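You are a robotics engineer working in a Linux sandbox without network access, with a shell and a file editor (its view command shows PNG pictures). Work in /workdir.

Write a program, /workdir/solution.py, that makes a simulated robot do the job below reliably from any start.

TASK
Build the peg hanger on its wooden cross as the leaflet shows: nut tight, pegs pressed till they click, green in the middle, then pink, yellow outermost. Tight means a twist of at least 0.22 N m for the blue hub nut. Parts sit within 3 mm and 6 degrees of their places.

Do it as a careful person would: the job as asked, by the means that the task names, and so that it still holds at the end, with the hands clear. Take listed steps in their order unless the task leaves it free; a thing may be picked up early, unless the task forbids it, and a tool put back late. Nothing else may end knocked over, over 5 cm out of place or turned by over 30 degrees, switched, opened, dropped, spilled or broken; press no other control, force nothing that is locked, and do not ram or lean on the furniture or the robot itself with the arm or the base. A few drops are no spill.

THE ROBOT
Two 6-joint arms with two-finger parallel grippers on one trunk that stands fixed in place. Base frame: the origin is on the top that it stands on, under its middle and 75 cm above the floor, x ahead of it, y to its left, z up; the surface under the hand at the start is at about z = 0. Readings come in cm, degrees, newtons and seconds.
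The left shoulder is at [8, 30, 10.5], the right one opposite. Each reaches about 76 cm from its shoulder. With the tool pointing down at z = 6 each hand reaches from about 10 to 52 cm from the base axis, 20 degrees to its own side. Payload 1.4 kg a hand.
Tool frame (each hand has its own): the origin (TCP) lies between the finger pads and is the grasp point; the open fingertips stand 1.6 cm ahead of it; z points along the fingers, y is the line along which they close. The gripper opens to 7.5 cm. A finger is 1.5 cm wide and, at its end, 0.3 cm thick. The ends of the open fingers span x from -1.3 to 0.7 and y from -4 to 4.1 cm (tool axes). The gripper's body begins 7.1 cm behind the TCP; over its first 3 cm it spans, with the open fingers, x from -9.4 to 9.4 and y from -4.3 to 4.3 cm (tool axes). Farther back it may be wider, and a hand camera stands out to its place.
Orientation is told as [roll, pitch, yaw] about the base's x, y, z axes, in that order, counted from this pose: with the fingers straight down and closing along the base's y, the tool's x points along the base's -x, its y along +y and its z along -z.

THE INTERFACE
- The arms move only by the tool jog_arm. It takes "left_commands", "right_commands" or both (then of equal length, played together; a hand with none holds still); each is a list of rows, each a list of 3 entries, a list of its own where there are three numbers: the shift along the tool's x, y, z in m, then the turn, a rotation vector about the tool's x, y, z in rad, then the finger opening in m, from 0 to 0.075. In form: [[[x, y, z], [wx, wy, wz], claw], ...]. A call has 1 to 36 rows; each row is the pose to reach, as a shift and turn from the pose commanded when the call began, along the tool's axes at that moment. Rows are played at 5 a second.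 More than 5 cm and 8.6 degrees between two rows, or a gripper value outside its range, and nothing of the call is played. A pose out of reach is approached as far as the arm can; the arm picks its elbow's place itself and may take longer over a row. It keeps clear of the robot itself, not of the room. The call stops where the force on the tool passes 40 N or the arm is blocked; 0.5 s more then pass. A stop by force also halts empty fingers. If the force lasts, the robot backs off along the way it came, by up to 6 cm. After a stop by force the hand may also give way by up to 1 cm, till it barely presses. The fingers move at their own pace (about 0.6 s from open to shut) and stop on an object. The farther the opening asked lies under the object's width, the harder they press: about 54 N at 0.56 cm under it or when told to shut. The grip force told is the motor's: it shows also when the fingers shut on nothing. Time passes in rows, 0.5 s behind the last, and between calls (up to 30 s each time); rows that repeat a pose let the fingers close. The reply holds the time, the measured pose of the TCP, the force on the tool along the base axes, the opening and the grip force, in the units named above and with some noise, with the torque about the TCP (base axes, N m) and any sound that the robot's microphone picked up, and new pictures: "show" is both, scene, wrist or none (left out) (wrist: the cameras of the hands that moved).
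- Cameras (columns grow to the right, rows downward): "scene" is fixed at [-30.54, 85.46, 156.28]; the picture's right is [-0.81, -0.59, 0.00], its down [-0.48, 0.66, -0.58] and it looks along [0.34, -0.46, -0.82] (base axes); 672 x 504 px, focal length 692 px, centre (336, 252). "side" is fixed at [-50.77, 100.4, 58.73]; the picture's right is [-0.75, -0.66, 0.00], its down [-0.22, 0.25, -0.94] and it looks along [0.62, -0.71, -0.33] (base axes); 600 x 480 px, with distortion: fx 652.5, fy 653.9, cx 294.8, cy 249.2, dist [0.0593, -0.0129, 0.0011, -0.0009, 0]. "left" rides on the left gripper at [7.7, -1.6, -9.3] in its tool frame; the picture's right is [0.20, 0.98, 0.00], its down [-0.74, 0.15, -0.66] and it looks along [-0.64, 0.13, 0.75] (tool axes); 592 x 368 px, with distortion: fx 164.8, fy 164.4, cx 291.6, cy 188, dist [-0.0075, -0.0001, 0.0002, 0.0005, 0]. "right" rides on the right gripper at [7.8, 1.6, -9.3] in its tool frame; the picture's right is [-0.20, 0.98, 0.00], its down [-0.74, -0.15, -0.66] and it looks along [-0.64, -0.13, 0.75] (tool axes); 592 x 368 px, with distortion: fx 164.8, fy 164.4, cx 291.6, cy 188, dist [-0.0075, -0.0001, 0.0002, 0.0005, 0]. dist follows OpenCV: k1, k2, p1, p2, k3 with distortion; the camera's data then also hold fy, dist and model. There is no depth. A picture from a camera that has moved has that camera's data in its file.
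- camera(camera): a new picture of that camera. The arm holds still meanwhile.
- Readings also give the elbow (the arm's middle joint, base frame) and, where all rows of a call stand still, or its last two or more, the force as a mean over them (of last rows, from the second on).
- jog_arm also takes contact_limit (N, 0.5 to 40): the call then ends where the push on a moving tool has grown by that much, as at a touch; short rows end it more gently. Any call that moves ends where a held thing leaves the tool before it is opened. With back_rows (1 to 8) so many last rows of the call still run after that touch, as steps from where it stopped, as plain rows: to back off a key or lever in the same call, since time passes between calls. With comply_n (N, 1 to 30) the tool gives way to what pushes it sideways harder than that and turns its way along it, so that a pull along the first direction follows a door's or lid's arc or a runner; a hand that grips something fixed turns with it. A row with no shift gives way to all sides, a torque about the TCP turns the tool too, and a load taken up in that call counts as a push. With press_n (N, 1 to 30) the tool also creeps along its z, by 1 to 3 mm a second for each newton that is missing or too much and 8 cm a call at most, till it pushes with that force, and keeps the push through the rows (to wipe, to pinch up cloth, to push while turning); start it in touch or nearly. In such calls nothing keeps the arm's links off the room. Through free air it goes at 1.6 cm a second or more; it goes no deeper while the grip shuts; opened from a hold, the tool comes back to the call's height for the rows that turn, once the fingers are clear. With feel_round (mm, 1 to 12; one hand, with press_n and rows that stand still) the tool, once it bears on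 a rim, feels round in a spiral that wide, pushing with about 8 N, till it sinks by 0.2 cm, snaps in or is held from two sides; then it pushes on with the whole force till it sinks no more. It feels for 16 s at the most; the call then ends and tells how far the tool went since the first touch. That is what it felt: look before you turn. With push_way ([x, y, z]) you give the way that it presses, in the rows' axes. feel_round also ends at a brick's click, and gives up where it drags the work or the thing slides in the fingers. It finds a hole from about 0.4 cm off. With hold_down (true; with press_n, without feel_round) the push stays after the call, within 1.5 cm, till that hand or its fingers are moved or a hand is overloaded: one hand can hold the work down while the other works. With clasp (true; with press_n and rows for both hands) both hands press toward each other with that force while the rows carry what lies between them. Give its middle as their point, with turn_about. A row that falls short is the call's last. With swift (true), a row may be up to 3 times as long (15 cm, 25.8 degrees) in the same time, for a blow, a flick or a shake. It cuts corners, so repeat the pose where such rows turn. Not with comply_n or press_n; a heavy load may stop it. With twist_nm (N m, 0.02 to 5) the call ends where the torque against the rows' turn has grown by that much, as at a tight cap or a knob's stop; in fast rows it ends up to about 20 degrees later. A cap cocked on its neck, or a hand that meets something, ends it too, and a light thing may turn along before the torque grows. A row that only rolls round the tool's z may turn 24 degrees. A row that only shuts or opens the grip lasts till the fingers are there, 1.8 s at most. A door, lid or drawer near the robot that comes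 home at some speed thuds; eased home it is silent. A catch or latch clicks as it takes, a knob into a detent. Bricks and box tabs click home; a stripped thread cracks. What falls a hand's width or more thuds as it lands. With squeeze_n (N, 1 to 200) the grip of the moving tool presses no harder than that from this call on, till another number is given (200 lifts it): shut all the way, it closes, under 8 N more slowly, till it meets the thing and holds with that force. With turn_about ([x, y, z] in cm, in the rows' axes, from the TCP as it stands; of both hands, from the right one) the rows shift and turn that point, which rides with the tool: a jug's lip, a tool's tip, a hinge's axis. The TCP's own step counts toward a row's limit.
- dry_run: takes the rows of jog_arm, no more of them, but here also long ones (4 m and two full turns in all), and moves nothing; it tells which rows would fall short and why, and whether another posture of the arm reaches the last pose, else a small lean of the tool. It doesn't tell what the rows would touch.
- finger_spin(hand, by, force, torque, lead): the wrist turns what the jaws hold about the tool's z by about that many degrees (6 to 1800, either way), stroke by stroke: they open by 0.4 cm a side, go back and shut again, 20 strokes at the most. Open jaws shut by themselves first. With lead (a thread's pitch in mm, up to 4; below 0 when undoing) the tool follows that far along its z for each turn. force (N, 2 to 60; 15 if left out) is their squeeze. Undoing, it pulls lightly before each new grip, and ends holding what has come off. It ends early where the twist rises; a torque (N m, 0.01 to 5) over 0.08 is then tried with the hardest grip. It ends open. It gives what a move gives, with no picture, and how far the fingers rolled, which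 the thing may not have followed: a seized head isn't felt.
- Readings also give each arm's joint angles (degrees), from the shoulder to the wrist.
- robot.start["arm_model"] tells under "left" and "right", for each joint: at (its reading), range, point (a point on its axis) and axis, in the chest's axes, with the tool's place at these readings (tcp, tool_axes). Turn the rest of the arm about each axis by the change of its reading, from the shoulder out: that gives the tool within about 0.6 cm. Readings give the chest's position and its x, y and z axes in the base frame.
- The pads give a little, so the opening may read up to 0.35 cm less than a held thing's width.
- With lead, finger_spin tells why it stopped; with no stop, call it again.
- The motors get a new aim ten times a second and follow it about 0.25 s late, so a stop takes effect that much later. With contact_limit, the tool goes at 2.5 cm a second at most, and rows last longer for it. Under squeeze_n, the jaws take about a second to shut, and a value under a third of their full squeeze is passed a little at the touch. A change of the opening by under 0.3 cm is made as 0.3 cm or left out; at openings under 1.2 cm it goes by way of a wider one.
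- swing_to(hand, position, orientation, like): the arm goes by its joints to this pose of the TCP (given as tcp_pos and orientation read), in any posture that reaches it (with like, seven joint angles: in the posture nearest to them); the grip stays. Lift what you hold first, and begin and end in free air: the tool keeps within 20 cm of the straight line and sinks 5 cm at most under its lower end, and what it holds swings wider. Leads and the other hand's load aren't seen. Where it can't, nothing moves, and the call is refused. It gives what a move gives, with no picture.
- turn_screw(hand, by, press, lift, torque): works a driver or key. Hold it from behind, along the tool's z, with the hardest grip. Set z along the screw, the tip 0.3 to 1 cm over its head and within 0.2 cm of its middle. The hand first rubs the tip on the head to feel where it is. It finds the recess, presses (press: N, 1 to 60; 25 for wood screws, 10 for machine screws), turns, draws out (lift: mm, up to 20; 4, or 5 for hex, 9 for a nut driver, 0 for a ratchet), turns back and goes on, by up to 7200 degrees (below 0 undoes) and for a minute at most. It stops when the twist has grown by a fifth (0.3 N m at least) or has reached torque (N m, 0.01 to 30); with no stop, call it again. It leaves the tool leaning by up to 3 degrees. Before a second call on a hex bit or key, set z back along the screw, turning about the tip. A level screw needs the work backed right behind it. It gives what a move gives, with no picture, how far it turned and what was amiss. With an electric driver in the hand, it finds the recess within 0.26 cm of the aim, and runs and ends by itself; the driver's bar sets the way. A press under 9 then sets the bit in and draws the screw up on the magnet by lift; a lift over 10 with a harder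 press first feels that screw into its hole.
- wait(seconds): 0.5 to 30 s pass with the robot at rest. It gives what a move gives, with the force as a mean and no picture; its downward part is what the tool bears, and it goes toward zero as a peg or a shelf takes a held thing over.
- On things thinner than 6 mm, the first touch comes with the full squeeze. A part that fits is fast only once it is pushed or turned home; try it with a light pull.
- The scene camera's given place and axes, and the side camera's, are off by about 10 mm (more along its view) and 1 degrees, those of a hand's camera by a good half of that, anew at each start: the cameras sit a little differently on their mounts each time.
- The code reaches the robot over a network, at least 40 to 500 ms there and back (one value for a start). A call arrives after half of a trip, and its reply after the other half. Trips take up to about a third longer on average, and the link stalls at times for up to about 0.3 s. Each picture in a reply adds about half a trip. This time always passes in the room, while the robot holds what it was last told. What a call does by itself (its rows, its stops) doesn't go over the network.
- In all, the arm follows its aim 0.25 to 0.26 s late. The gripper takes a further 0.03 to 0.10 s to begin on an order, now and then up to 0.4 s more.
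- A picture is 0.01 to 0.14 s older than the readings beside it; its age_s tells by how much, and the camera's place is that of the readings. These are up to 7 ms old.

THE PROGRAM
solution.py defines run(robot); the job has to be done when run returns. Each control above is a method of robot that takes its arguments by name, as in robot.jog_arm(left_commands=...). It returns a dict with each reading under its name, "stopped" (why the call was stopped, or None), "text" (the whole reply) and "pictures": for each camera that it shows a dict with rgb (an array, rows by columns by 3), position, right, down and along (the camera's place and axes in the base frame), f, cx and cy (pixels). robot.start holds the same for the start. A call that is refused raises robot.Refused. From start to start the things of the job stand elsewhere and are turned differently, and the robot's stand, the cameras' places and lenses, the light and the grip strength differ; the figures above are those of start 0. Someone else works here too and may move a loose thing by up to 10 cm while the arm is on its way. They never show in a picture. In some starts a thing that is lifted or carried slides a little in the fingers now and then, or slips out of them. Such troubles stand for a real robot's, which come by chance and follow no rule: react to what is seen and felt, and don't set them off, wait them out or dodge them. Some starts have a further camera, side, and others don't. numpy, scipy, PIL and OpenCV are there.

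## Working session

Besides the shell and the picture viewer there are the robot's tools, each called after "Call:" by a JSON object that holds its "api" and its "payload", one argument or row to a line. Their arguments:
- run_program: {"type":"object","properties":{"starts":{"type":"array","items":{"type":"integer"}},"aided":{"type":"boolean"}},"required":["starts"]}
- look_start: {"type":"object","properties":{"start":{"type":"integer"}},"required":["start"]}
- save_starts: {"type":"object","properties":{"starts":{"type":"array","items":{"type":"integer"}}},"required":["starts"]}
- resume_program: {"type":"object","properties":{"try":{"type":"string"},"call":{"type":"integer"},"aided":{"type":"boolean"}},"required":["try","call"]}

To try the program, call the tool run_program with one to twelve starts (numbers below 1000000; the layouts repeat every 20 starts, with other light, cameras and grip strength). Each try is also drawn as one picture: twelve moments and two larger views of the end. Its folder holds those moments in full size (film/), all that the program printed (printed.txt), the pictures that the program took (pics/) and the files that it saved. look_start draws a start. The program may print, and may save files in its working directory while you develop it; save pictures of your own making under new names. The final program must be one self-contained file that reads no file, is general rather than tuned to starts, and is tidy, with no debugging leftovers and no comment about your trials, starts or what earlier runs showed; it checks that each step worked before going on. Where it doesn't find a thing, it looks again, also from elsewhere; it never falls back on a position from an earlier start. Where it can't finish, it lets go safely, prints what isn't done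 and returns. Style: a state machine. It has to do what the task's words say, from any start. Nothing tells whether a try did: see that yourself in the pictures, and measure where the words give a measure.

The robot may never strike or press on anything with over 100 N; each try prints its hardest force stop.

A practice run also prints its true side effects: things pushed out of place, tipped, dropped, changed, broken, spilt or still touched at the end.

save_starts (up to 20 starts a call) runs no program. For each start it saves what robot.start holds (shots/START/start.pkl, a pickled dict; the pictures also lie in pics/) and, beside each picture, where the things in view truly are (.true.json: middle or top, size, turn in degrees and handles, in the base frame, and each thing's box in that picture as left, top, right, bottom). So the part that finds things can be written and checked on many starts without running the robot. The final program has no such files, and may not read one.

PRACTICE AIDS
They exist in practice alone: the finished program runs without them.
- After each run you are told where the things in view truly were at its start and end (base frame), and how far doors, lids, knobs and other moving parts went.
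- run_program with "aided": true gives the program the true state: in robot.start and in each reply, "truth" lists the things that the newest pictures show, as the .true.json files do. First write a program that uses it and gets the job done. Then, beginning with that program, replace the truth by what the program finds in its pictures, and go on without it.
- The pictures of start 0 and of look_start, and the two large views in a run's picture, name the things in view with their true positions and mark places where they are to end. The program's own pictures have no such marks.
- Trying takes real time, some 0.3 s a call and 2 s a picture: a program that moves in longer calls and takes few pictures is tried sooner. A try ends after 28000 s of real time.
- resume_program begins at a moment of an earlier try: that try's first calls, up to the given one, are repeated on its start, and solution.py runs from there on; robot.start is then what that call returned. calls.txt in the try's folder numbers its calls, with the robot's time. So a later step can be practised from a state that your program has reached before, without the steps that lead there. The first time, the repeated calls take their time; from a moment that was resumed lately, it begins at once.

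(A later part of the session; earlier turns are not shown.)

```bash
cd /workdir && cat src/30_vision.py src/35_find.py
```

```text
# ---------------------------------------------------------------------------
# Vision: outlines of known shapes are matched to colour edges
# ---------------------------------------------------------------------------
# Per colour: mean and deviation of log(R/G), log(B/G) and log brightness.
COLOUR_MEAN = np.array([
    [0.23, -0.39, 4.72], [-0.06, 0.03, 4.38], [0.41, -0.46, 4.18], [-0.62, 0.50, 4.40],
    [0.04, -0.07, 5.00], [0.73, 0.21, 4.50], [0.26, -1.55, 4.45], [-0.72, -0.72, 4.05],
    [0.08, -0.10, 3.80]])
COLOUR_DEV = np.array([
    [0.05, 0.07, 0.30], [0.05, 0.05, 0.30], [0.08, 0.14, 0.50], [0.22, 0.12, 0.45],
    [0.04, 0.05, 0.38], [0.18, 0.14, 0.40], [0.08, 0.42, 0.40], [0.22, 0.22, 0.35],
    [0.06, 0.07, 0.33]])


def tint(rgb):
    log = np.log(rgb + 6.0)
    return np.stack([log[..., 0] - log[..., 1], log[..., 2] - log[..., 1],
                     np.log(rgb.mean(-1) + 6.0)], -1)


def sample(image, pixels):
    flat = pixels.reshape(-1, pixels.shape[-2], 2).astype(np.float32)
    out = cv2.remap(image, flat[..., 0], flat[..., 1], cv2.INTER_LINEAR, borderMode=cv2.BORDER_REPLICATE)
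    return out.reshape(pixels.shape[:-1] + image.shape[2:])


def trace(bodies, origin, rays):
    """Distance, colour and index of the body, a (shape, pose), that each ray meets first."""
    depth = np.full(len(rays), np.inf)
    colour, owner = np.full(len(rays), OTHER), np.full(len(rays), -1)
    for index, (shape, place) in enumerate(bodies):
        distance, solid = shape.cast(apply(inverse(place), origin), rays @ place[:3, :3])
        nearer = distance < depth
        depth[nearer], colour[nearer], owner[nearer] = distance[nearer], shape.colours[solid[nearer]], index
    return depth, colour, owner


class Picture:
    """An undistorted picture. `pose` is the camera's, in whatever frame the bodies are given."""

    def __init__(self, data, balance=None):
        self.focal = np.array([data['f'], data.get('fy', data['f'])])
        self.centre = np.array([data['cx'], data['cy']])
        rgb = np.asarray(data['rgb'], np.float32)
        self.size = np.array(rgb.shape[1::-1])
        if data.get('dist') is not None:
            k = np.array([[self.focal[0], 0, self.centre[0]], [0, self.focal[1], self.centre[1]], [0, 0, 1]])
            maps = cv2.initUndistortRectifyMap(k, np.asarray(data['dist'], float), None, k,
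                                               rgb.shape[1::-1], cv2.CV_32FC1)
            rgb = cv2.remap(rgb, *maps, cv2.INTER_CUBIC, borderMode=cv2.BORDER_REPLICATE).clip(0, 255)
        self.rgb = rgb
        axes = np.array([data['right'], data['down'], data['along']]).T
        self.told = pose(data['position'], Rotation.from_matrix(axes).as_matrix())
        self.pose, self.located, self.hands = self.told, False, []
        self.balance = np.zeros(3) if balance is None else balance

    def project(self, seen):
        """Pixels of points that are given in the camera's frame."""
        return seen[..., :2] / np.maximum(seen[..., 2:], 1e-3) * self.focal + self.centre

    def pixels(self, points):
        return self.project(apply(inverse(self.pose), points))

    def rays(self, pixels):
        flat = (pixels - self.centre) / self.focal
        return unit(np.concatenate([flat, np.ones_like(flat[..., :1])], -1)) @ self.pose[:3, :3].T

    def inside(self, pixels, margin=0):
        return ((pixels >= margin) & (pixels <= self.size - 1 - margin)).all(-1)

    def on_level(self, pixels, height):
        """Where the rays through these pixels meet a level plane."""
        rays, origin = self.rays(pixels), self.pose[:3, 3]
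        return origin + rays * ((height - origin[2]) / np.minimum(rays[..., 2:], -1e-3))

    def chances(self, rgb):
        """Chance of each colour class (the last: none of them) for these RGB values."""
        z = (tint(rgb)[..., None, :] - self.balance - COLOUR_MEAN) / COLOUR_DEV
        like = (1 + (z * z).sum(-1) / 8) ** -5.5 / COLOUR_DEV.prod(1) ** 0.5
        like = np.concatenate([like, np.full_like(like[..., :1], 0.02)], -1)
        return like / like.sum(-1, keepdims=True)

    def chance_map(self, step=1):
        """The same for every `step`-th pixel of the slightly smoothed picture."""
        rgb = cv2.GaussianBlur(self.rgb, None, 0.4 + 0.3 * step)[::step, ::step]
        return np.concatenate([self.chances(rows).astype(np.float32) for rows in np.array_split(rgb, 16)])

    def render(self, bodies, pixels):
        return trace(bodies, self.pose[:3, 3], self.rays(pixels))

    def marks(self, bodies, step):
        """A grid of pixels with the point, colour and body that the model shows at each."""
        pixels = np.stack(np.meshgrid(*(np.arange(step / 2, n, step) for n in self.size)), -1).reshape(-1, 2)
        depth, colour, owner = self.render(bodies, pixels)
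        hit = owner >= 0
        return pixels[hit], self.pose[:3, 3] + self.rays(pixels[hit]) * depth[hit, None], colour[hit], owner[hit]

    def rebalance(self, bodies):
        """Take the colour cast and exposure from where mat and table should show."""
        pixels, _, colour, _ = self.marks(bodies, 12)
        off = tint(sample(self.rgb, pixels)) - COLOUR_MEAN[np.minimum(colour, DARK)]
        casts = [np.median(off[colour == c], 0) for c in (MAT, TABLE) if (colour == c).sum() > 25]
        if casts:
            self.balance = np.clip(np.mean(casts, 0), (-0.15, -0.2, -0.6), (0.15, 0.2, 0.6))

    def outline(self, bodies, index, spacing):
        """Visible outline of one body: edge point numbers, pixels, outward normals, both colours."""
        shape, place = bodies[index]
        to_camera = inverse(self.pose) @ place
        facing = shape.normals @ inverse(to_camera)[:3, 3] > shape.offsets
        ids = np.flatnonzero(facing[shape.edges[:, 2]] != facing[shape.edges[:, 3]])
        seen = apply(to_camera, shape.points[ids])
        pixels = self.project(seen)
        keep = np.flatnonzero((seen[:, 2] > 1.5) & self.inside(pixels, 4))
        cells = np.c_[pixels[keep] // spacing, shape.edges[ids[keep], 4]].astype(int) @ [1, 1000, 1000000]
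        keep = keep[np.unique(cells, return_index=True)[1]]
        ids, seen, pixels = ids[keep], seen[keep], pixels[keep]
        along = self.project(seen + 0.01 * shape.tangents[ids] @ to_camera[:3, :3].T) - pixels
        normals = unit(np.c_[along[:, 1], -along[:, 0]] + 1e-12)
        behind = np.where(facing[shape.edges[ids, 2]], shape.edges[ids, 3], shape.edges[ids, 2])
        front = shape.edges[ids, 2] + shape.edges[ids, 3] - behind
        outward = (shape.normals[front] + shape.normals[behind]) @ to_camera[:3, :3].T
        grazing = unit(np.cross(seen, shape.tangents[ids] @ to_camera[:3, :3].T))
        grazing *= np.sign((grazing * outward).sum(1))[:, None]
        normals *= np.sign(((self.project(seen + 0.01 * grazing) - pixels) * normals).sum(1))[:, None]
        probes = pixels[:, None] + np.array([-2.0, -0.4, 0.4, 2.2])[:, None] * normals[:, None]
        depth, colour, owner = (a.reshape(-1, 4) for a in self.render(bodies, probes.reshape(-1, 2)))
        range_ = np.linalg.norm(seen, axis=1)
        own = shape.colours[shape.edges[ids, 4]]
        keep = ((owner[:, 1] == index) & (colour[:, 0] == own) & (colour[:, 1] == own)
                & (colour[:, 2] != own) & (colour[:, 3] == colour[:, 2]) & (depth[:, 2] > range_ - 0.6)
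                & (depth[:, 1] > range_ - 2.0) & ((own != WHITE) | (colour[:, 2] != OTHER)))
        return ids[keep], pixels[keep], normals[keep], own[keep], colour[keep, 2]

    def match(self, bodies, index, reach, spacing=4):
        """Seek each outline point's edge within `reach` pixels. Weight 0 marks a miss."""
        ids, pixels, normals, inner, outer = self.outline(bodies, index, spacing)
        count = len(ids)
        if not count:
            return ids, pixels, normals, np.zeros(0)
        half = int(np.ceil(reach * 2))
        steps = np.arange(-half - 5, half + 6) / 2
        line = pixels[:, None] + steps[:, None] * normals[:, None]
        side = normals[:, None, ::-1] * [1, -1]
        rgb = sum(sample(self.rgb, line + k * side) for k in (-1, 0, 1)) / 3
        rgb = ndimage.uniform_filter1d(rgb, 3, axis=1, mode='nearest'), rgb
        chance, rows = self.chances(rgb[0]), np.arange(count)
        is_inner = chance[rows, :, inner]
        is_outer = np.where((outer == OTHER)[:, None], 1 - is_inner, chance[rows, :, outer])
        before, after = slice(1, -9), slice(9, -1)
        score = (np.maximum(is_inner[:, before] - is_inner[:, after], 0)
                 * (0.25 + 0.75 * np.maximum(is_outer[:, after] - is_outer[:, before], 0)))
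        jump = np.linalg.norm(rgb[0][:, 7:-3] - rgb[0][:, 3:-7], axis=2)
        best = (score * np.sqrt(jump) * (1 - 0.4 * (steps[5:-5] / max(reach, 3)) ** 2)).argmax(1)
        window = rgb[1][rows[:, None], best[:, None] + np.arange(11)]
        contrast = np.linalg.norm(window[:, :2].mean(1) - window[:, -2:].mean(1), axis=1)
        light = (window + 12) ** 1.4
        a, b = light[:, :2].mean(1, keepdims=True), light[:, -2:].mean(1, keepdims=True)
        cover = ((light[:, 2:9] - b) * (a - b)).sum(2) / (((a - b) ** 2).sum(2) + 1)
        offset = steps[5 + best] + 0.5 * cover.clip(-0.15, 1.15).sum(1) - 1.75
        weight = np.where(score[rows, best] > 0.12, np.minimum(score[rows, best] * 2, 1), 0)
        return ids, pixels + offset[:, None] * normals, normals, weight * np.minimum(contrast / 20, 1)


class Fit:
    """Pose of a rigid group of bodies that best explains the pictures.

    views: (picture, the other bodies in it). The prior is `place`, known as well as `info`
    says about the axes of `frame`. The first `traced` bodies of the group are matched.
    """

    def __init__(self, views, group, place, info, frame=None, reaches=(8, 4, 2.5), traced=1,
                 spacing=3, start=None):
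        frame = place if frame is None else frame
        rest = inverse(frame) @ place
        x = np.zeros(6) if start is None else to_twist(inverse(frame) @ start @ inverse(rest))
        for reach in reaches:
            now, found = frame @ from_twist(x) @ rest, []
            for picture, others in views:
                bodies = [(shape, now @ local) for shape, local in group] + others
                parts = [picture.match(bodies, k, reach, spacing) for k in range(traced)]
                points = np.vstack([apply(rest @ group[k][1], group[k][0].points[part[0]])
                                    for k, part in enumerate(parts)])
                found.append((picture, points, *(np.concatenate([p[j] for p in parts]) for j in (1, 2, 3))))
            for scale in np.geomspace(max(reach / 2, 0.7), max(reach / 8, 0.45), 5):
                miss, slope, weight = (np.concatenate(a) for a in zip(*(self._misses(frame, x, *f) for f in found)))
                trust = weight / (1 + (miss / scale) ** 2) ** 1.5 / max(scale, 0.8) ** 2
                self.info = info + slope.T @ (slope * trust[:, None])
                x = x - np.linalg.solve(self.info, slope.T @ (trust * miss) + info @ x)
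        self.place = from_twist(to_twist(frame @ from_twist(x) @ rest))
        self.hits = int(((weight > 0.1) & (np.abs(miss) < 1.0)).sum())
        self.count, self.support = len(miss), self.hits / max(len(miss), 1)
        self.score = ((weight > 0.1) * np.exp(-(miss / 0.5) ** 2) - 0.3).sum()
        self.good = self.support > 0.5 and self.hits > 15

    @staticmethod
    def _misses(frame, x, picture, points, pixels, normals, weight):
        to_camera = inverse(picture.pose) @ frame
        turned = points @ from_twist(x)[:3, :3].T
        seen = apply(to_camera, turned + x[:3])
        scaled = normals * picture.focal / seen[:, 2:]
        pull = np.c_[scaled, -(scaled * seen[:, :2]).sum(1) / seen[:, 2]] @ to_camera[:3, :3]
        return ((picture.project(seen) - pixels) * normals).sum(1), np.hstack([pull, np.cross(turned, pull)]), weight
# ---------------------------------------------------------------------------
# Vision: finding things without a close guess
# ---------------------------------------------------------------------------
def board_guesses(pictures, count=4):
    """Likely poses of the board in the robot's frame, from the colours around its outline."""
    marks = [((x, y, MAT_TOP), MAT) for x in np.linspace(-11.5, 11.5, 7) for y in np.linspace(-34, 34, 18)
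             if abs(y) > 14 or abs(x) > 5]
    marks += [((x, y, 0), TABLE) for x in (-19, -15.5, 15.3) for y in np.linspace(-36, 36, 19)]
    marks += [((x, y, 0), TABLE) for x in np.linspace(-14, 6, 8) for y in (-42, -38, 38, 42)]
    marks += [((x, y, HUB_TOP), BLUE) for r in (1.5, 3.5) for x, y in arc(0, 0, r)]
    marks += [(apply(q, (r, 0, z)), WOOD) for q in QUARTERS for r in (6, 8.5, 11) for z in (3, 6.5)]
    points, colours = np.array([m[0] for m in marks], float), np.array([m[1] for m in marks])
    grid = np.array(list(itertools.product(np.arange(20, 48, 1.25), np.arange(-22, 28, 1.25))))
    maps = [cv2.GaussianBlur(p.chance_map(2), None, 1.5) for p in pictures]
    scored = []
    for yaw in np.arange(-30, 31, 3):
        world = points @ rot(EZ, yaw).T + np.c_[grid, 0 * grid[:, 0]][:, None]
        score = np.zeros(len(grid))
        for picture, chance in zip(pictures, maps):
            pixels = picture.pixels(world)
            shown = picture.inside(pixels, 1)
            cell = np.where(shown[..., None], pixels / 2, 0).astype(int)
            here = chance[cell[..., 1], cell[..., 0]]
            right = np.take_along_axis(here, colours[None, :, None], 2)[..., 0]
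            wrong = here[..., :WHITE].sum(2) - right
            score += (shown * (right - 1.5 * wrong)).sum(1)
        scored += [(s, x, y, yaw) for s, (x, y) in zip(score, grid)]
    guesses = []
    for _, x, y, yaw in sorted(scored, reverse=True)[:2000]:
        place = pose((x, y, 0), rot(EZ, yaw))
        if len(guesses) < count and all(max(np.divide(gap(place, g), (3, 7))) > 1 for g in guesses):
            guesses.append(place)
    return guesses


def colour_search(picture, others, place, info, seed):
    """Pose of the board near `place` whose colours agree best with the picture.

    `info` tells how well `place` is known, about the axes of the frame that it is given in.
    """
    random, doubt = np.random.default_rng(seed), np.linalg.inv(info)
    chance = picture.chance_map(2)
    pixels, _, _, _ = picture.marks(others, 2)
    chance[tuple((pixels[:, ::-1] / 2).astype(int).T)] = 0
    worth = 2 * chance - chance[..., :WHITE].sum(2, keepdims=True)
    to_camera, best = inverse(picture.pose), np.zeros((1, 6))
    for count, scale, blur in ((6000, 1.0, 5), (2500, 0.4, 4), (2000, 0.2, 2.5), (1500, 0.1, 1.5)):
        now = from_twist(best[0]) @ place
        _, points, colour, _ = picture.marks([(BOARD, now), (HUB, now), (ROOM, now)], 7)
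        chosen = np.concatenate([random.permutation(np.flatnonzero(colour == c))[:n]
                                 for c, n in ((TABLE, 100), (MAT, 150), (WOOD, 100), (BLUE, 50))])
        points = apply(inverse(from_twist(best[0])), points[chosen])
        twists = best[random.integers(len(best), size=count)] + scale * random.multivariate_normal(
            np.zeros(6), doubt, count)
        turns = to_camera[:3, :3] @ Rotation.from_rotvec(twists[:, 3:]).as_matrix()
        pixels = picture.project(points @ turns.transpose(0, 2, 1) + apply(to_camera, twists[:, None, :3]))
        shown = picture.inside(pixels, 1)
        cell = np.where(shown[..., None], pixels / 2, 0).astype(int)
        smooth = ndimage.gaussian_filter(worth, (blur, blur, 0))
        score = (shown * smooth[cell[..., 1], cell[..., 0], colour[chosen]]).sum(1)
        best = twists[np.argsort(((twists @ info) * twists).sum(1) - score)[:25]]
    return from_twist(best[0]) @ place


class Evidence:
    """Where one picture shows a colour that the known bodies don't account for."""
    STEP = 3

    def __init__(self, picture, bodies, colour):
        self.picture = picture
        grid = np.stack(np.meshgrid(*(np.arange(0.0, n, self.STEP) for n in picture.size)), -1)
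        depth, shown, _ = (a.reshape(grid.shape[:2]) for a in picture.render(bodies, grid.reshape(-1, 2)))
        self.depth = ndimage.median_filter(depth, 3)
        chance = picture.chance_map()
        self.worth = chance[..., colour] + chance[..., BLUE:DARK].sum(2) - 1
        rows, columns = (np.round(np.arange(n) / self.STEP).astype(int).clip(0, m - 1)
                         for n, m in zip(self.worth.shape, shown.shape))
        taken = ndimage.binary_dilation(np.isin(shown, (colour, DARK, OTHER)))[rows][:, columns]
        self.worth[taken] = np.minimum(self.worth[taken], 0)
        self.ground = self.depth[rows][:, columns]

    def seeds(self):
        """Rays that show the colour, and where they end on the known bodies."""
        rows, columns = np.nonzero(ndimage.binary_opening(self.worth > 0.5, np.ones((2, 2))) & (self.ground < 75))
        rays = self.picture.rays(np.c_[columns, rows])
        ends = self.picture.pose[:3, 3] + rays * self.ground[rows, columns, None]
        return rays[rays[:, 2] < -0.2], ends[rays[:, 2] < -0.2]

    def vote(self, points, worth):
        """The worth at each of these points; nothing where it is hidden or out of the picture."""
        pixels = self.picture.pixels(points)
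        shown = self.picture.inside(pixels, 2)
        pixels[~shown] = 0
        cell = np.round(pixels).astype(int)
        shown &= np.linalg.norm(points - self.picture.pose[:3, 3], axis=-1) < self.ground[cell[..., 1], cell[..., 0]] + 0.3
        return shown * sample(worth, pixels)

    def strike(self, points, radius):
        """Forget what shows within `radius` cm of these points."""
        mask = np.zeros(self.worth.shape, np.uint8)
        for x, y, z in apply(inverse(self.picture.pose), points):
            if z > 3:
                centre = self.picture.project(np.array([x, y, z]))
                cv2.circle(mask, np.round(centre).astype(int).tolist(), int(radius * self.picture.focal[0] / z + 1.5), 1, -1)
        self.worth[mask > 0] = np.minimum(self.worth[mask > 0], 0)


def part_guess(kind, evidence, random):
    """The pose of a part of this kind that covers the most of the colour left; None without any."""
    rays, ends = (np.vstack(a) for a in zip(*(e.seeds() for e in evidence)))
    if len(rays) < 20:
        return None
    core, rests, count = kind.core - kind.middle, np.array(kind.rests), 5000
    tilts = random.normal(size=(count, 3)) * random.choice((0.03, 0.15, 1.0), (count, 1)) * (1, 1, 0)
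    turns = (Rotation.from_rotvec(tilts) * Rotation.from_rotvec(random.uniform(-np.pi, np.pi, (count, 1)) * EZ)
             ).as_matrix() @ rests[random.integers(-4, len(rests), count).clip(0)]
    spokes, seeds = core @ turns.transpose(0, 2, 1), random.integers(len(rays), size=count)
    anchors = spokes[np.arange(count), random.integers(len(core), size=count)]
    heights = anchors[:, 2] - spokes[:, :, 2].min(1) + random.uniform(0.3, 1.6, count)
    middles = ends[seeds] + rays[seeds] * (heights / rays[seeds, 2])[:, None] - anchors
    for blur, scatter in ((2.5, 0.7), (1.8, 0.4), (1.2, 0.25), (0.8, 0.12), (0.8, 0)):
        points = core @ turns.transpose(0, 2, 1) + middles[:, None]
        score = sum(e.vote(points, cv2.GaussianBlur(e.worth, None, blur)).mean(1) for e in evidence)
        score += 0.3 * (turns[:, 2] @ kind.ups.T).max(1)
        order = np.argsort(-score)
        best = order[np.linalg.norm(middles[order] - middles[order[0]], axis=1) < 4][:25]
        chosen = np.r_[best, random.choice(best, 700)]
        noise = random.normal(size=(len(chosen), 6)) * scatter * (np.arange(len(chosen)) >= len(best))[:, None]
        middles, turns = middles[chosen] + noise[:, :3], Rotation.from_rotvec(noise[:, 3:] / 4).as_matrix() @ turns[chosen]
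    return pose(middles[0], turns[0]) @ pose(-kind.middle)


def fit_part(kind, pictures, bodies, place, info, frame=None, reaches=(8, 4, 2.5), start=None):
    """Fit one part, among other bodies, to pictures that are posed in the board's frame."""
    return Fit([(picture, bodies + picture.hands) for picture in pictures], [(kind.shape, pose())],
               place, info, frame, reaches, spacing=2, start=start)


def settled(kind, place, bodies):
    """The nearest pose in which a part rests on what lies under it."""
    own = kind.shape.points[::2]
    ceiling = apply(place, own)[:, 2] + 0.5
    up = place[:3, :3] @ kind.ups[(kind.ups @ place[2, :3]).argmax()]
    place = turned(place, apply(place, kind.middle), np.cross(up, EZ) + 1e-9, angle(up, EZ))
    for _ in range(3):
        points, middle = apply(place, own), apply(place, kind.middle)
        rays = unit(points - middle - 300 * EZ)
        floor = middle[2] + 300 + rays[:, 2] * trace(bodies, middle + 300 * EZ, rays)[0]
        floor = np.where(floor < ceiling, floor, floor.clip(max=MAT_TOP)).clip(0) + 0.05
        rises = np.c_[np.ones(len(own)), np.cross(points - middle, EZ)[:, :2]]
        x = optimize.linprog((1, 0, 0), -rises, points[:, 2] - floor, bounds=[(None, None)] + [(-0.2, 0.2)] * 2).x
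        place = pose(middle) @ from_twist(np.r_[0, 0, x, 0]) @ pose(-middle) @ place
    return place


def best_likeness(kind, pictures, bodies, place, trust=0.0):
    """The best fit among the poses in which a loose part looks much as it does at `place`.

    Poses at rest are preferred, and `place` itself by the share `trust`.
    """
    def fit(start, rests, reaches):
        start = settled(kind, start, bodies) if rests else start
        info = spread((0.5, 0.5, 0.05), (1, 1, 6)) if rests else spread(0.5, 6)
        new = fit_part(kind, pictures, bodies, start, info, pose(apply(start, kind.middle)), reaches)
        same = gap(nearest_alike(kind, new.place, place), place)[1] < 25
        new.merit = (new.score + 10) * (1 + 0.15 * rests + trust * same + 0.2 * min(new.place[2, 2], 0))
        return new

    fits = sorted((fit(place @ like, False, (5, 2.5)) for like in kind.likes), key=lambda f: -f.merit)
    fits = fits[:1] + [fit(f.place, True, (4, 2)) for f in fits[:4]]
    return max(fits, key=lambda f: f.merit)


def find_parts(kind, count, pictures, bodies):
    """Poses of up to `count` parts of this kind that the pictures show besides the known bodies."""
    evidence = [Evidence(picture, bodies + picture.hands, kind.colour) for picture in pictures]
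    random, found = np.random.default_rng(len(bodies)), []
    for _ in range(count + 4):
        guess = part_guess(kind, evidence, random) if len(found) < count else None
        if guess is None:
            break
        fit = best_likeness(kind, pictures, bodies + [(kind.shape, place) for place in found], guess)
        core = apply(fit.place, kind.core)[None]
        votes = sorted(e.vote(core, e.worth).mean() for e in evidence)
        real = fit.support > 0.55 and fit.hits > 30 and votes[-2] > 0.2
        if real:
            found.append(fit.place)
        for e in evidence:
            e.strike(apply(fit.place if real else guess, kind.core), 1.0 if real else 0.5)
    return found
```

```bash
cd /workdir && cat dev/build.py dev/log.py dev/ed.py dev/dv.py dev/q.py dev/t14.py dev/t16.py; ls dev runs; nproc; free -g
```

```text
"""build.py [final | EXP...]: src (+ log + experiment) -> solution.py"""
import sys,glob
s='\n\n\n'.join(open(f).read().rstrip() for f in sorted(glob.glob('/workdir/src/*.py')))+'\n'
if sys.argv[1:]!=['final']:
    s+=open('/workdir/dev/log.py').read()+''.join(open(a).read() for a in sys.argv[1:])
open('/workdir/solution.py','w').write(s); compile(s,'solution.py','exec'); print(len(s.split('\n')),'lines')


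# ===== development only =====
import pickle as _pk, time as _time, os as _os
np.set_printoptions(precision=2,suppress=True,linewidth=170)
_K={k.name:k for k in [HUB_KIND,ARM_KIND,NUT_KIND,*PEG_KINDS.values()]}
_G={'log':None,'builder':None}
def _dump(cell):
    ix=lambda p:None if p is None or p not in cell.parts else cell.parts.index(p)
    return dict(parts=[(p.kind.name,p.place) for p in cell.parts],seats=[(ix(s.part),s.failures) for s in cell.seats],
      hands=[{**{k:v for k,v in vars(h).items() if k not in('cell','shot','side_views','overviews')},'part':ix(h.part),'calibration':None if h.calibration is None else dict(vars(h.calibration))} for h in cell.hands])
def _restore(st,readings):
    cell=Cell.__new__(Cell); cell.readings=readings; cell.clicks=0
    cell.parts=[Part(_K[n],p) for n,p in st['parts']]; cell.hub=cell.parts[0]; cell.seats=leaflet(Seat(HUB_KIND,None,pose(),cell.hub)); cell.hands=[]
    for s,(i,f) in zip(cell.seats,st['seats']): s.part=None if i is None else cell.parts[i]; s.failures=f
    for d in st['hands']:
        h=Hand.__new__(Hand); h.shunned=[]; vars(h).update(d); h.cell=cell; h.shot=None; cell.hands.append(h)
        h.part=None if d['part'] is None else cell.parts[d['part']]
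        if d['calibration'] is not None:
            h.calibration=Calibration.__new__(Calibration); vars(h.calibration).update(d['calibration'])
    return cell
class _Log:
    def __init__(s,robot):
        s._r=robot; s.start=robot.start; s.Refused=robot.Refused; s.n=0; s.fresh=robot.start.get('truth') or []; s.t=0
        s._f=open('log.pkl','wb'); _pk.dump(('start',{},robot.start),s._f)
        s.hub=None; s.find()
    def find(s):
        for x in s.fresh:
            if s.hub is None and x['name'] in('blue hanger hub','peg hanger board'): s.hub=np.array([*x['centre'][:2],0])
    def note(s,kind,data):
        _pk.dump((kind,data,None),s._f); s._f.flush()
    def __getattr__(s,name):
        f=getattr(s._r,name)
        def call(**kw):
            r=f(**kw); s.n+=1; s.t=r.get('time',s.t)
            if r.get('truth'): s.fresh=r['truth']; s.find()
            _pk.dump((name,kw,r),s._f); s._f.flush()
            if r.get('heard') or r.get('stopped') or 'out of reach' in r['text']: print('    !',s.n,r.get('heard'),r.get('stopped'),'OUT OF REACH' if 'out of reach' in r['text'] else '')
            return r
        return call
def tw(a):
    x=to_twist(a); return '%s %s'%(x[:3].round(2),np.degrees(x[3:]).round(1))
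def truth_of(kind,place):
    L=_G['log']; c=apply(place,{'white arm':(4.75,0,1),'blue nut':(0,0,1.5),'hub':(0,0,5.9)}.get(kind.name,(0,0,3.1)))
    est='%s y%.1f t%.1f'%(c,heading(place[:,0]),angle(place[:3,2],EZ))
    T=[x for x in L.fresh if 'size' in x and all(w in x['name'] for w in kind.name.split()) and (kind is not HUB_KIND or 'nut' not in x['name'])]
    if not T or L.hub is None: return est
    x=min(T,key=lambda x:np.linalg.norm(x['centre']-L.hub-c))
    return est+' | off %s y%s t%s'%(c-(x['centre']-L.hub),x['yaw'],x['tilt'])
def _wrap(cls,name,after,before=None):
    f=getattr(cls,name)
    def g(*a,**k):
        if before: before(*a,**k)
        r=f(*a,**k); after(r,*a,**k); return r
    setattr(cls,name,g)
def _hooks():
    def state(name):
        def before(b):
            L=_G['log']; L.note('state',(L.n,name,_dump(b.cell))); p=b.plan
            print('%s n=%d t=%.0f cpu=%.0f'%(name.upper(),L.n,L.t,_time.process_time()),'' if name not in('fetch','set_down','align') else '%s %s cost %.1f %s grasp %s lean %.0f/%.0f open %.1f end %s'%(p.hand.side,p.part.kind.name,p.cost,'seat' if p.seat else 'DETOUR',p.grasp[:3,3],angle((p.part.place@p.grasp)[:3,2],-EZ),angle((p.end@p.grasp)[:3,2],-EZ),p.opening,p.end[:3,3]),flush=True)
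        def after(r,b):
            if name in('survey','finish'):
                for p in b.cell.parts:
                    s=[s for s in b.cell.seats if s.part is p]
                    if name=='survey' and not s and b.surveyed[0]>0 and 'peg' in p.kind.name and p.place[1,3]<-17 and p.place[2,2]>.99: continue
                    print('     ',p.kind.name,truth_of(p.kind,p.place),'seat '+tw(inverse(s[0].place())@nearest_alike(p.kind,p.place,s[0].place())) if s else '')
        _wrap(Builder,name,after,before)
    for s in State: state(s.name.lower())
    def look(p,h,lost=False):
        L=_G['log']; L.note('look',(L.n,h.side,p.pose,p.balance,p.located,_dump(h.cell)))
        if not p.located or gap(h.bias,pose())[0]>0.25: print('    look',L.n,h.side,'located',p.located,tw(h.bias))
    _wrap(Hand,'look',look)
    def measure(f,cell,part,pics,*a):
        if not f.good or _G.get('verbose') and len(pics)<3: print('    measure',_G['log'].n,part.kind.name,'sup %.2f/%d'%(f.support,f.count),truth_of(part.kind,f.place))
    _wrap(Cell,'measure',measure)
    _wrap(Builder,'sight',lambda r,b:print('    sight',_G['log'].n,tw(r),truth_of(b.plan.part.kind,b.plan.hand.held()),'F',b.plan.hand.reading('contact_force')))
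    def gauge(r,cell,h,pics):
        if not r: print('    gauge failed',_G['log'].n)
        if max(np.divide(gap(h.grip,_G['grip']),(0.25,2.5)))>1: print('    grip changed',tw(h.grip@inverse(_G['grip'])))
    _wrap(Cell,'gauge',gauge,lambda cell,h,pics:_G.update(grip=h.grip))
    _wrap(Hand,'fingers',lambda r,h,o,s=200:o==0 and print('    shut',_G['log'].n,h.reading('width'),h.reading('gripper_force')))
    def jog(r,h,tws,show=(),**k):
        import inspect
        names=[f.function for f in inspect.stack(0)[:6]]
        if 'push' in names: print('    push',_G['log'].n,'F',h.reading('contact_force'))
        if 'turn' in names or 'twist_nm' in k: print('    turn',_G['log'].n,'yaw %.1f'%heading(h.tool()[:3,1]),'M',h.reading('torque'),'F',h.reading('contact_force'),[(x['centre'][2],x['yaw']) for x in _G['log'].fresh if 'hub' in x['name']])
    _wrap(Hand,'jog',jog)
def run(robot):
    import builtins,sys
    global print
    out=open('trace.txt','w')
    def print(*a,**k):
        builtins.print(*a,file=out,flush=True); t=str(a[0])
        if t.split(' ')[0].endswith(':'): _G.setdefault('troubles',[]).append(t)
        if _G.get('loud') or t.split(' ')[0] in('END','Not','The'): builtins.print(t[:150],*a[1:])
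    _G['log']=_Log(robot); _hooks(); globals()['MAX_SETBACKS']=8
    b=_G['builder']=Builder(_G['log'])
    if 'experiment' in globals(): experiment(b)
    else: b.run()
    import resource; print('END t=%.0f calls=%d cpu=%.0f rss=%d setbacks=%.1f'%(_G['log'].t,_G['log'].n,_time.process_time(),resource.getrusage(0).ru_maxrss/1024,b.setbacks),{t:_G['troubles'].count(t) for t in _G.get('troubles',[])})
def sub(f,a,b,n=1):
    f='/workdir/'+f; s=open(f).read(); assert s.count(a)>=1,(f,a); open(f,'w').write(s.replace(a,b) if n==0 else s.replace(a,b,n))
def between(f,a,b,new):
    """replace from the start of a up to (not including) b; b=None: to the end"""
    f='/workdir/'+f; s=open(f).read(); i=s.index(a); j=len(s) if b is None else s.index(b,i+1); open(f,'w').write(s[:i]+new+s[j:])
import glob,sys,pickle,json
sys.path.insert(0,'/workdir/dev'); sys.path.insert(0,'/workdir')
for _f in sorted(glob.glob('/workdir/src/*.py')):
    exec(compile(open(_f).read(),_f,'exec'))
import lg
np.set_printoptions(precision=2,suppress=True,linewidth=170)
def draw(pic,bodies,which=None,k=2,reach=0,gain=1.3,box=None):
    im=cv2.resize((pic.rgb[...,::-1]*gain).clip(0,255).astype(np.uint8),None,fx=k,fy=k,interpolation=cv2.INTER_CUBIC)
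    for i in (range(len(bodies)) if which is None else which):
        ids,px,n,a,b=pic.outline(bodies,i,2)
        for p in px: cv2.circle(im,tuple(int(round(((v+.5)*k-.5)*8)) for v in p),5,(0,0,255),-1,cv2.LINE_AA,3)
        if reach:
            ids,px,n,w=pic.match(bodies,i,reach)
            for p in px[w>0]: cv2.circle(im,tuple(int(round(((v+.5)*k-.5)*8)) for v in p),6,(0,255,0),-1,cv2.LINE_AA,3)
    if box: im=im[int(box[1]*k):int(box[3]*k),int(box[0]*k):int(box[2]*k)]
    return np.ascontiguousarray(im[::-1,::-1]) if pic.size[1]==368 else im
def sheet(ims,cols,path='/workdir/v/a.png'):
    h=max(i.shape[0] for i in ims); w=max(i.shape[1] for i in ims)
    ims=[cv2.copyMakeBorder(i,0,h-i.shape[0],0,w-i.shape[1],0) for i in ims]
    while len(ims)%cols: ims.append(ims[0]*0)
    cv2.imwrite(path,np.vstack([np.hstack(ims[i:i+cols]) for i in range(0,len(ims),cols)]))
def tool_read(rd,side):
    return pose(rd[side+'_tcp_pos'],Rotation.from_euler('xyz',rd[side+'_orientation'],degrees=True).as_matrix()@TOOL_DOWN)
exec(open('/workdir/dev/log.py').read())
HUBS={0:(35,4),1:(30,9),2:(30,4),3:(35,9),4:(30,-1),5:(35,9),6:(30,-6),7:(35,-1),8:(35,4),9:(30,14),10:(35,4),11:(35,4),12:(35,14),13:(35,14),14:(30,4),15:(30,-6),16:(35,4),17:(35,4),18:(30,-1),19:(35,4)}
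def rundir(t,k): return glob.glob('/workdir/runs/%03d_start%d'%(t,k))[0]
def looks(t,k,lo=0,hi=1e9):
    """[(call, cell, hand, picture)] of a logged run"""
    out=[]; raw={}; rd=None; truth=None
    for name,kw,r in lg.stream(rundir(t,k)):
        if r is not None:
            if 'left_tcp_pos' in r: rd=r
            raw.update(r.get('pictures') or {}); truth=r.get('truth') or truth
        elif name=='look' and lo<=kw[0]<=hi:
            n,side,P,bal,located,st=kw; cell=_restore(st,{a:b for a,b in rd.items() if a!='pictures'}); cell.truth=truth
            h=cell.hands[side=='right']; p=Picture(raw[side],bal); p.pose=P; p.located=located; p.hands=h.bodies()+cell.other(h).bodies(); p.raw=raw[side]
            out.append((n,cell,h,p))
    return out
def states(t,k):
    """[(call, name, cell)] at the begin of each state"""
    out=[]; rd=None
    for name,kw,r in lg.stream(rundir(t,k)):
        if r is not None:
            if 'left_tcp_pos' in r: rd={a:b for a,b in r.items() if a!='pictures'}
        elif name=='state': out.append((kw[0],kw[1],_restore(kw[2],rd)))
    return out
def allbodies(cell): return cell.bodies()+[b for h in cell.hands for b in h.bodies()+h.load(h.tool())]
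def true_parts(k):
    """true start poses (tilt axis unknown) as (kind, place, tilt)"""
    seen={}
    for f in glob.glob(f'/workdir/shots/{k%20}/pics/000_*.true.json'):
        for x in json.load(open(f))['things']:
            if 'size' in x: seen[(x['name'],tuple(np.round(x['centre'])))]=x
    out=[]
    for x in seen.values():
        c=np.array(x['centre'])-(*HUBS[k%20],0); n=x['name']
        if 'arm' in n: out.append((ARM_KIND,pose(c,rot(EZ,x['yaw'])@rot(EX,90*(x['tilt']>60)))@pose((-4.75,0,-1)),x['tilt']))
        elif 'nut' in n: out.append((NUT_KIND,pose(c-(0,0,1.5)),x['tilt']))
    for (x,y),c in zip(itertools.product((-7.5,-.5,6.5),(-31,-25,-19)),(PINK,YELLOW)*3+(PINK,GREEN,YELLOW)): out.append((PEG_KINDS[c],pose((x,y,1.4),rot(EZ,-90)),0))
    return out
def crop(pic,bodies,which,points,k=5,reach=3,pad=12,gain=1.2):
    px=pic.pixels(points); lo=np.maximum(px.min(0)-pad,0); hi=np.minimum(px.max(0)+pad,pic.size)
    if (hi-lo).min()<10: return np.zeros((10,10,3),np.uint8)
    return draw(pic,bodies,which,k,reach,gain,(*lo,*hi))
"""q.py TRY STARTS...: one line per part"""
import sys,re,glob
t=int(sys.argv[1])
for k in sys.argv[2:] or sorted(d.split('start')[1] for d in glob.glob('/workdir/runs/%03d_start*'%t)):
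    print('==',k); cur=None; out=[]
    for l in open('/workdir/runs/%03d_start%s/trace.txt'%(t,k)):
        l=l.rstrip(); w=l.split()
        if not w: continue
        if w[0]=='FETCH': out.append('%s %s %s %s c%s lean %s:'%(w[1],w[4][0],w[5],'D' if 'DETOUR' in l else '',w[8],re.search(r'lean (\S+)',l)[1]))
        elif w[0].endswith(':') or w[0] in('Not','END'): out.append('  !! '+l[:130])
        elif w[0] in('SURVEY','TIGHTEN','SET_DOWN'): out[-1:]=[(out[-1] if out else '')+' '+w[0][:4]]
        elif not out: pass
        elif w[0]=='sight':
            m=re.search(r'off \[(.*?)\]',l); e=[float(x) for x in m[1].split()] if m else [0,0,0]; out[-1]+=' %.2f'%(e[0]**2+e[1]**2)**.5+('(z%+.1f)'%e[2] if abs(e[2])>.17 else '')
        elif w[0]=='PRESS': out[-1]+=' P'
        elif w[0]=='CARRY': out[-1]+=' C'
        elif w[0]=='push': out[-1]+='.'
        elif w[0]=='grip': out[-1]+=' g'
        elif w[0]=='gauge': out[-1]+=' GAUGE'
        elif w[0]=='!': out[-1]+=' '+('snap' if 'snap' in l else 'OOR' if 'OUT OF' in l else 'tq' if 'torque grew' in l else '<'+l[6:110]+'>')
        elif w[0]=='look' and 'False' in l: out[-1]+=' ?'+w[2][0]
    print('\n'.join(o[:330] for o in out))
"""t14.py TRY START LO HI: looks with outlines of all parts"""
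exec(open('/workdir/dev/dv.py').read())
t,k,lo,hi=map(int,sys.argv[1:5]); ims=[]; sc=float(sys.argv[5]) if len(sys.argv)>5 else 1.5
for n,cell,h,p in looks(t,k,lo,hi):
    if len(sys.argv)>6 and h.side!=sys.argv[6]: continue
    B=allbodies(cell); which=[0]+list(range(2,len(cell.bodies())))+[i for i,b in enumerate(B) if i>=len(cell.bodies()) and b[0] not in LINKS]
    im=draw(p,B,which,sc,0); cv2.putText(im,'%d %s %s'%(n,h.side,p.located),(5,20),0,0.7,(0,255,255),2); ims.append(im)
sheet(ims,2 if sc>1.1 else 3)
"""t16.py TRY START LO HI: calls with joints"""
exec(open('/workdir/dev/dv.py').read())
t,k,lo,hi=map(int,sys.argv[1:5]); n=-1
for name,kw,r in lg.stream(rundir(t,k)):
    if r is None: continue
    n+=1
    if n==0: sh={s:pose(r['chest position'],np.array(r['chest axes']).T)@pose((*r['arm_model'][s]['point'][0][:2],0)) for s in('left','right')}
    if lo<=n<=hi:
        print(n,{a:len(b) if 'commands' in a else b for a,b in kw.items()},r['time'])
        for s in('left','right'):
            if s+'_commands' in kw and np.abs(np.array([x[0]+x[1] for x in kw[s+'_commands']])).max()>0: print('    ',s,r[s+'_tcp_pos'],r[s+'_joint angles'],joints_for(inverse(sh[s])@tool_read(r,s)).round(1),'F',r[s+'_contact_force'],r[s+'_width'])
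        for l in r['text'].split('\n'):
            if 'reach' in l or 'stopp' in l or 'heard' in l: print('     ',l[:420])
    if n>hi: break
dev:
build.py
cal.pkl
cal.py
cal2.py
dv.py
e1.py
e2.py
e3.py
e4.py
e5.py
ed.py
f1.py
kin.py
lg.py
log.py
mock.py
par.py
par2.py
q.py
s1.py
st.pkl
t1.py
t10.py
t11.py
t12.py
t13.py
t14.py
t15.py
t16.py
t17.py
t18.py
t19.py
t2.py
t20.py
t3.py
t4.py
t5.py
t6.py
t7.py
t8.py
t9.py
x0.py
x1.py
xlib.py

runs:
002_start0
003_start0
004_start0
005_start0
006_start0
007_start0
008_start0
008_start7
008_start9
009_start1
009_start13
009_start15
009_start2
009_start3
009_start4
009_start5
009_start6
010_start0
010_start12
010_start13
010_start4
010_start6
010_start7
011_start0
011_start13
011_start6
011_start9
2
               total        used        free      shared  buff/cache   available
Mem:               3           0           3           0           0           3
Swap:              0           0           0
```

```bash
cd /workdir && export OMP_NUM_THREADS=1 && python dev/q.py 11 6 9 | cut -c1-230
```

```text
== 6
 SURV ?r
n=11 l white  c1.8 lean 16/16: C 0.01 0.01 P.. 0.04
n=30 r white  c1.6 lean 12/12: C 0.07 0.02 0.09 P.. 0.07
n=52 l white  c2.6 lean 20/20: C 0.09 0.05 0.05 P.. 0.03
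n=72 l white D c37.3 lean 24/20:
n=75 l white D c5.0 lean 21/4: SET_
n=88 l white  c1.4 lean 0/0: C 0.09 0.06 0.07 P.. 0.04 SURV OOR OOR
n=116 l blue  c1.6 lean 9/8: C 0.06 0.08 0.07 P.. 0.07 tq TIGH SURV
n=224 r green  c1.5 lean 12/12: C 0.13 0.04 P.. 0.08 snap..
n=245 r pink  c1.4 lean 11/12: C 0.07 0.04 0.05 0.07 0.04 P.. 0.08. snap..
n=270 r pink  c1.4 lean 12/12: C 0.01 0.09 0.09 0.11 0.08 P.. 0.04 C 0.08 0.12 0.09 P.. 0.02. snap..
n=305 r pink  c0.9 lean 0/0: C 0.04 0.05 P.. 0.04. snap..
n=328 r pink  c1.9 lean 4/4: C 0.04 0.05 P.. 0.04. snap..
n=349 r yellow  c1.6 lean 16/16: C ?l 0.19 ?l 0.11 ?l 0.13 P.. ?l 0.14 snap.. ?l
n=370 r yellow  c1.7 lean 16/16: C 0.04 0.15 0.09 0.17 g 0.03 P snap..
n=390 r yellow  c0.8 lean 0/0: C ?l 0.04 ?l 0.08 P.. ?l 0.03. snap.. ?l
n=412 r yellow D c3.2 lean 4/4: SET_
n=426 r yellow D c3.9 lean 4/4: SET_
n=440 r yellow D c3.6 lean 4/4: SET_
n=453 r yellow D c4.2 lean 12/12: SET_
n=466 r yellow D c4.9 lean 4/4: SET_
  !! SET_DOWN: the right hand finds no clear way SET_
n=481 r yellow D c4.0 lean 1/0: SET_
  !! SET_DOWN: the right hand finds no clear way SET_
n=497 r yellow D c3.9 lean 4/4: SET_
n=510 r yellow D c3.9 lean 4/4: SET_ ?l ?l ?l
n=525 r yellow D c4.0 lean 8/8: SET_ ?l ?l ?l
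n=538 r yellow D c4.1 lean 8/8: SET_ ?l ?l ?l
n=550 r yellow D c3.3 lean 0/0: SET_ ?l ?l ?l
n=562 r yellow D c3.9 lean 4/4: SET_ OOR
n=576 r yellow D c3.9 lean 0/0: SET_ g
n=589 r yellow D c4.1 lean 8/8: SET_
n=601 r yellow D c3.6 lean 0/0: SET_
n=614 r yellow D c4.2 lean 9/8: SET_
n=626 r yellow D c4.3 lean 5/4: SET_
  !! Not done: a yellow peg is not on
  !! END t=1690 calls=643 cpu=554 rss=273 setbacks=8.2 {'SET_DOWN: the right hand finds no clear way': 2}
== 9
 SURV
n=12 l white  c0.4 lean 0/0: C 0.02 0.03 P.. 0.06
n=31 l white  c1.6 lean 17/12: C g 0.08 0.04 P.. 0.15 C 0.02 0.13 0.09 0.08 P.. 0.14(z+0.2) C 0.03 0.05 P.. 0.10 C 0.04 0.08 P.. 0.16
n=82 l white  c0.8 lean 13/0: C g 0.07 0.07 0.09 0.06 0.07 P.. 0.21
n=106 l white  c6.7 lean 24/24:
  !! FETCH: the fingers do not get down to the white arm SURV
n=119 l white  c10.0 lean 24/24: C 0.04 0.03 0.02 0.05 0.08 P.. 0.06 SURV
n=149 l blue  c1.4 lean 8/12:
  !! FETCH: the blue nut is no longer where it was SURV
n=161 l blue  c3.0 lean 31/36: C g 0.04 0.05 P.. 0.06 tq TIGH SURV OOR
n=271 l green  c1.5 lean 12/12: ?l
  !! FETCH: the green peg is no longer where it was SURV OOR OOR OOR OOR ?l
  !! SURVEY: jog_arm was refused: row 1 steps farther than a row can; nothing moved SURV
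n=288 r green  c2.6 lean 32/32: C 0.05 g 0.04 C 0.06 g 0.20 g 0.21 C g 0.17 g 0.11 0.09 0.06 P.. 0.03 snap..
n=322 l pink  c1.1 lean 8/8: C ?r 0.15 ?r 0.15 P.. ?r 0.16. snap.. ?r
n=344 l pink  c1.7 lean 20/20: C 0.11 0.18 P.. 0.17 snap..
n=366 r pink  c1.9 lean 20/20: C 0.07 0.13 0.13 P snap..
n=384 l pink  c2.3 lean 28/28: C 0.02 0.06 P.. 0.01. snap..
n=406 l yellow  c1.2 lean 8/8: C 0.12 0.08 0.07 0.08 0.02 P snap..
n=428 l yellow  c1.3 lean 5/4:
  !! FETCH: the yellow peg is not between the fingers SURV
n=443 l yellow  c1.8 lean 16/16: C ?r g 0.18 ?r 0.09 ?r 0.15 P.. ?r 0.14 snap.. ?r
n=466 r yellow  c1.6 lean 12/12: C 0.08 0.05 P.. 0.07 snap..
  !! CHOOSE: no yellow peg lies where a hand can take it SURV
  !! CHOOSE: no yellow peg lies where a hand can take it SURV
  !! CHOOSE: no yellow peg lies where a hand can take it
  !! Not done: a yellow peg is not on
  !! END t=1169 calls=498 cpu=246 rss=271 setbacks=8.9 {'FETCH: the fingers do not get down to the white arm': 1, 'FETCH: the blue nut 
```

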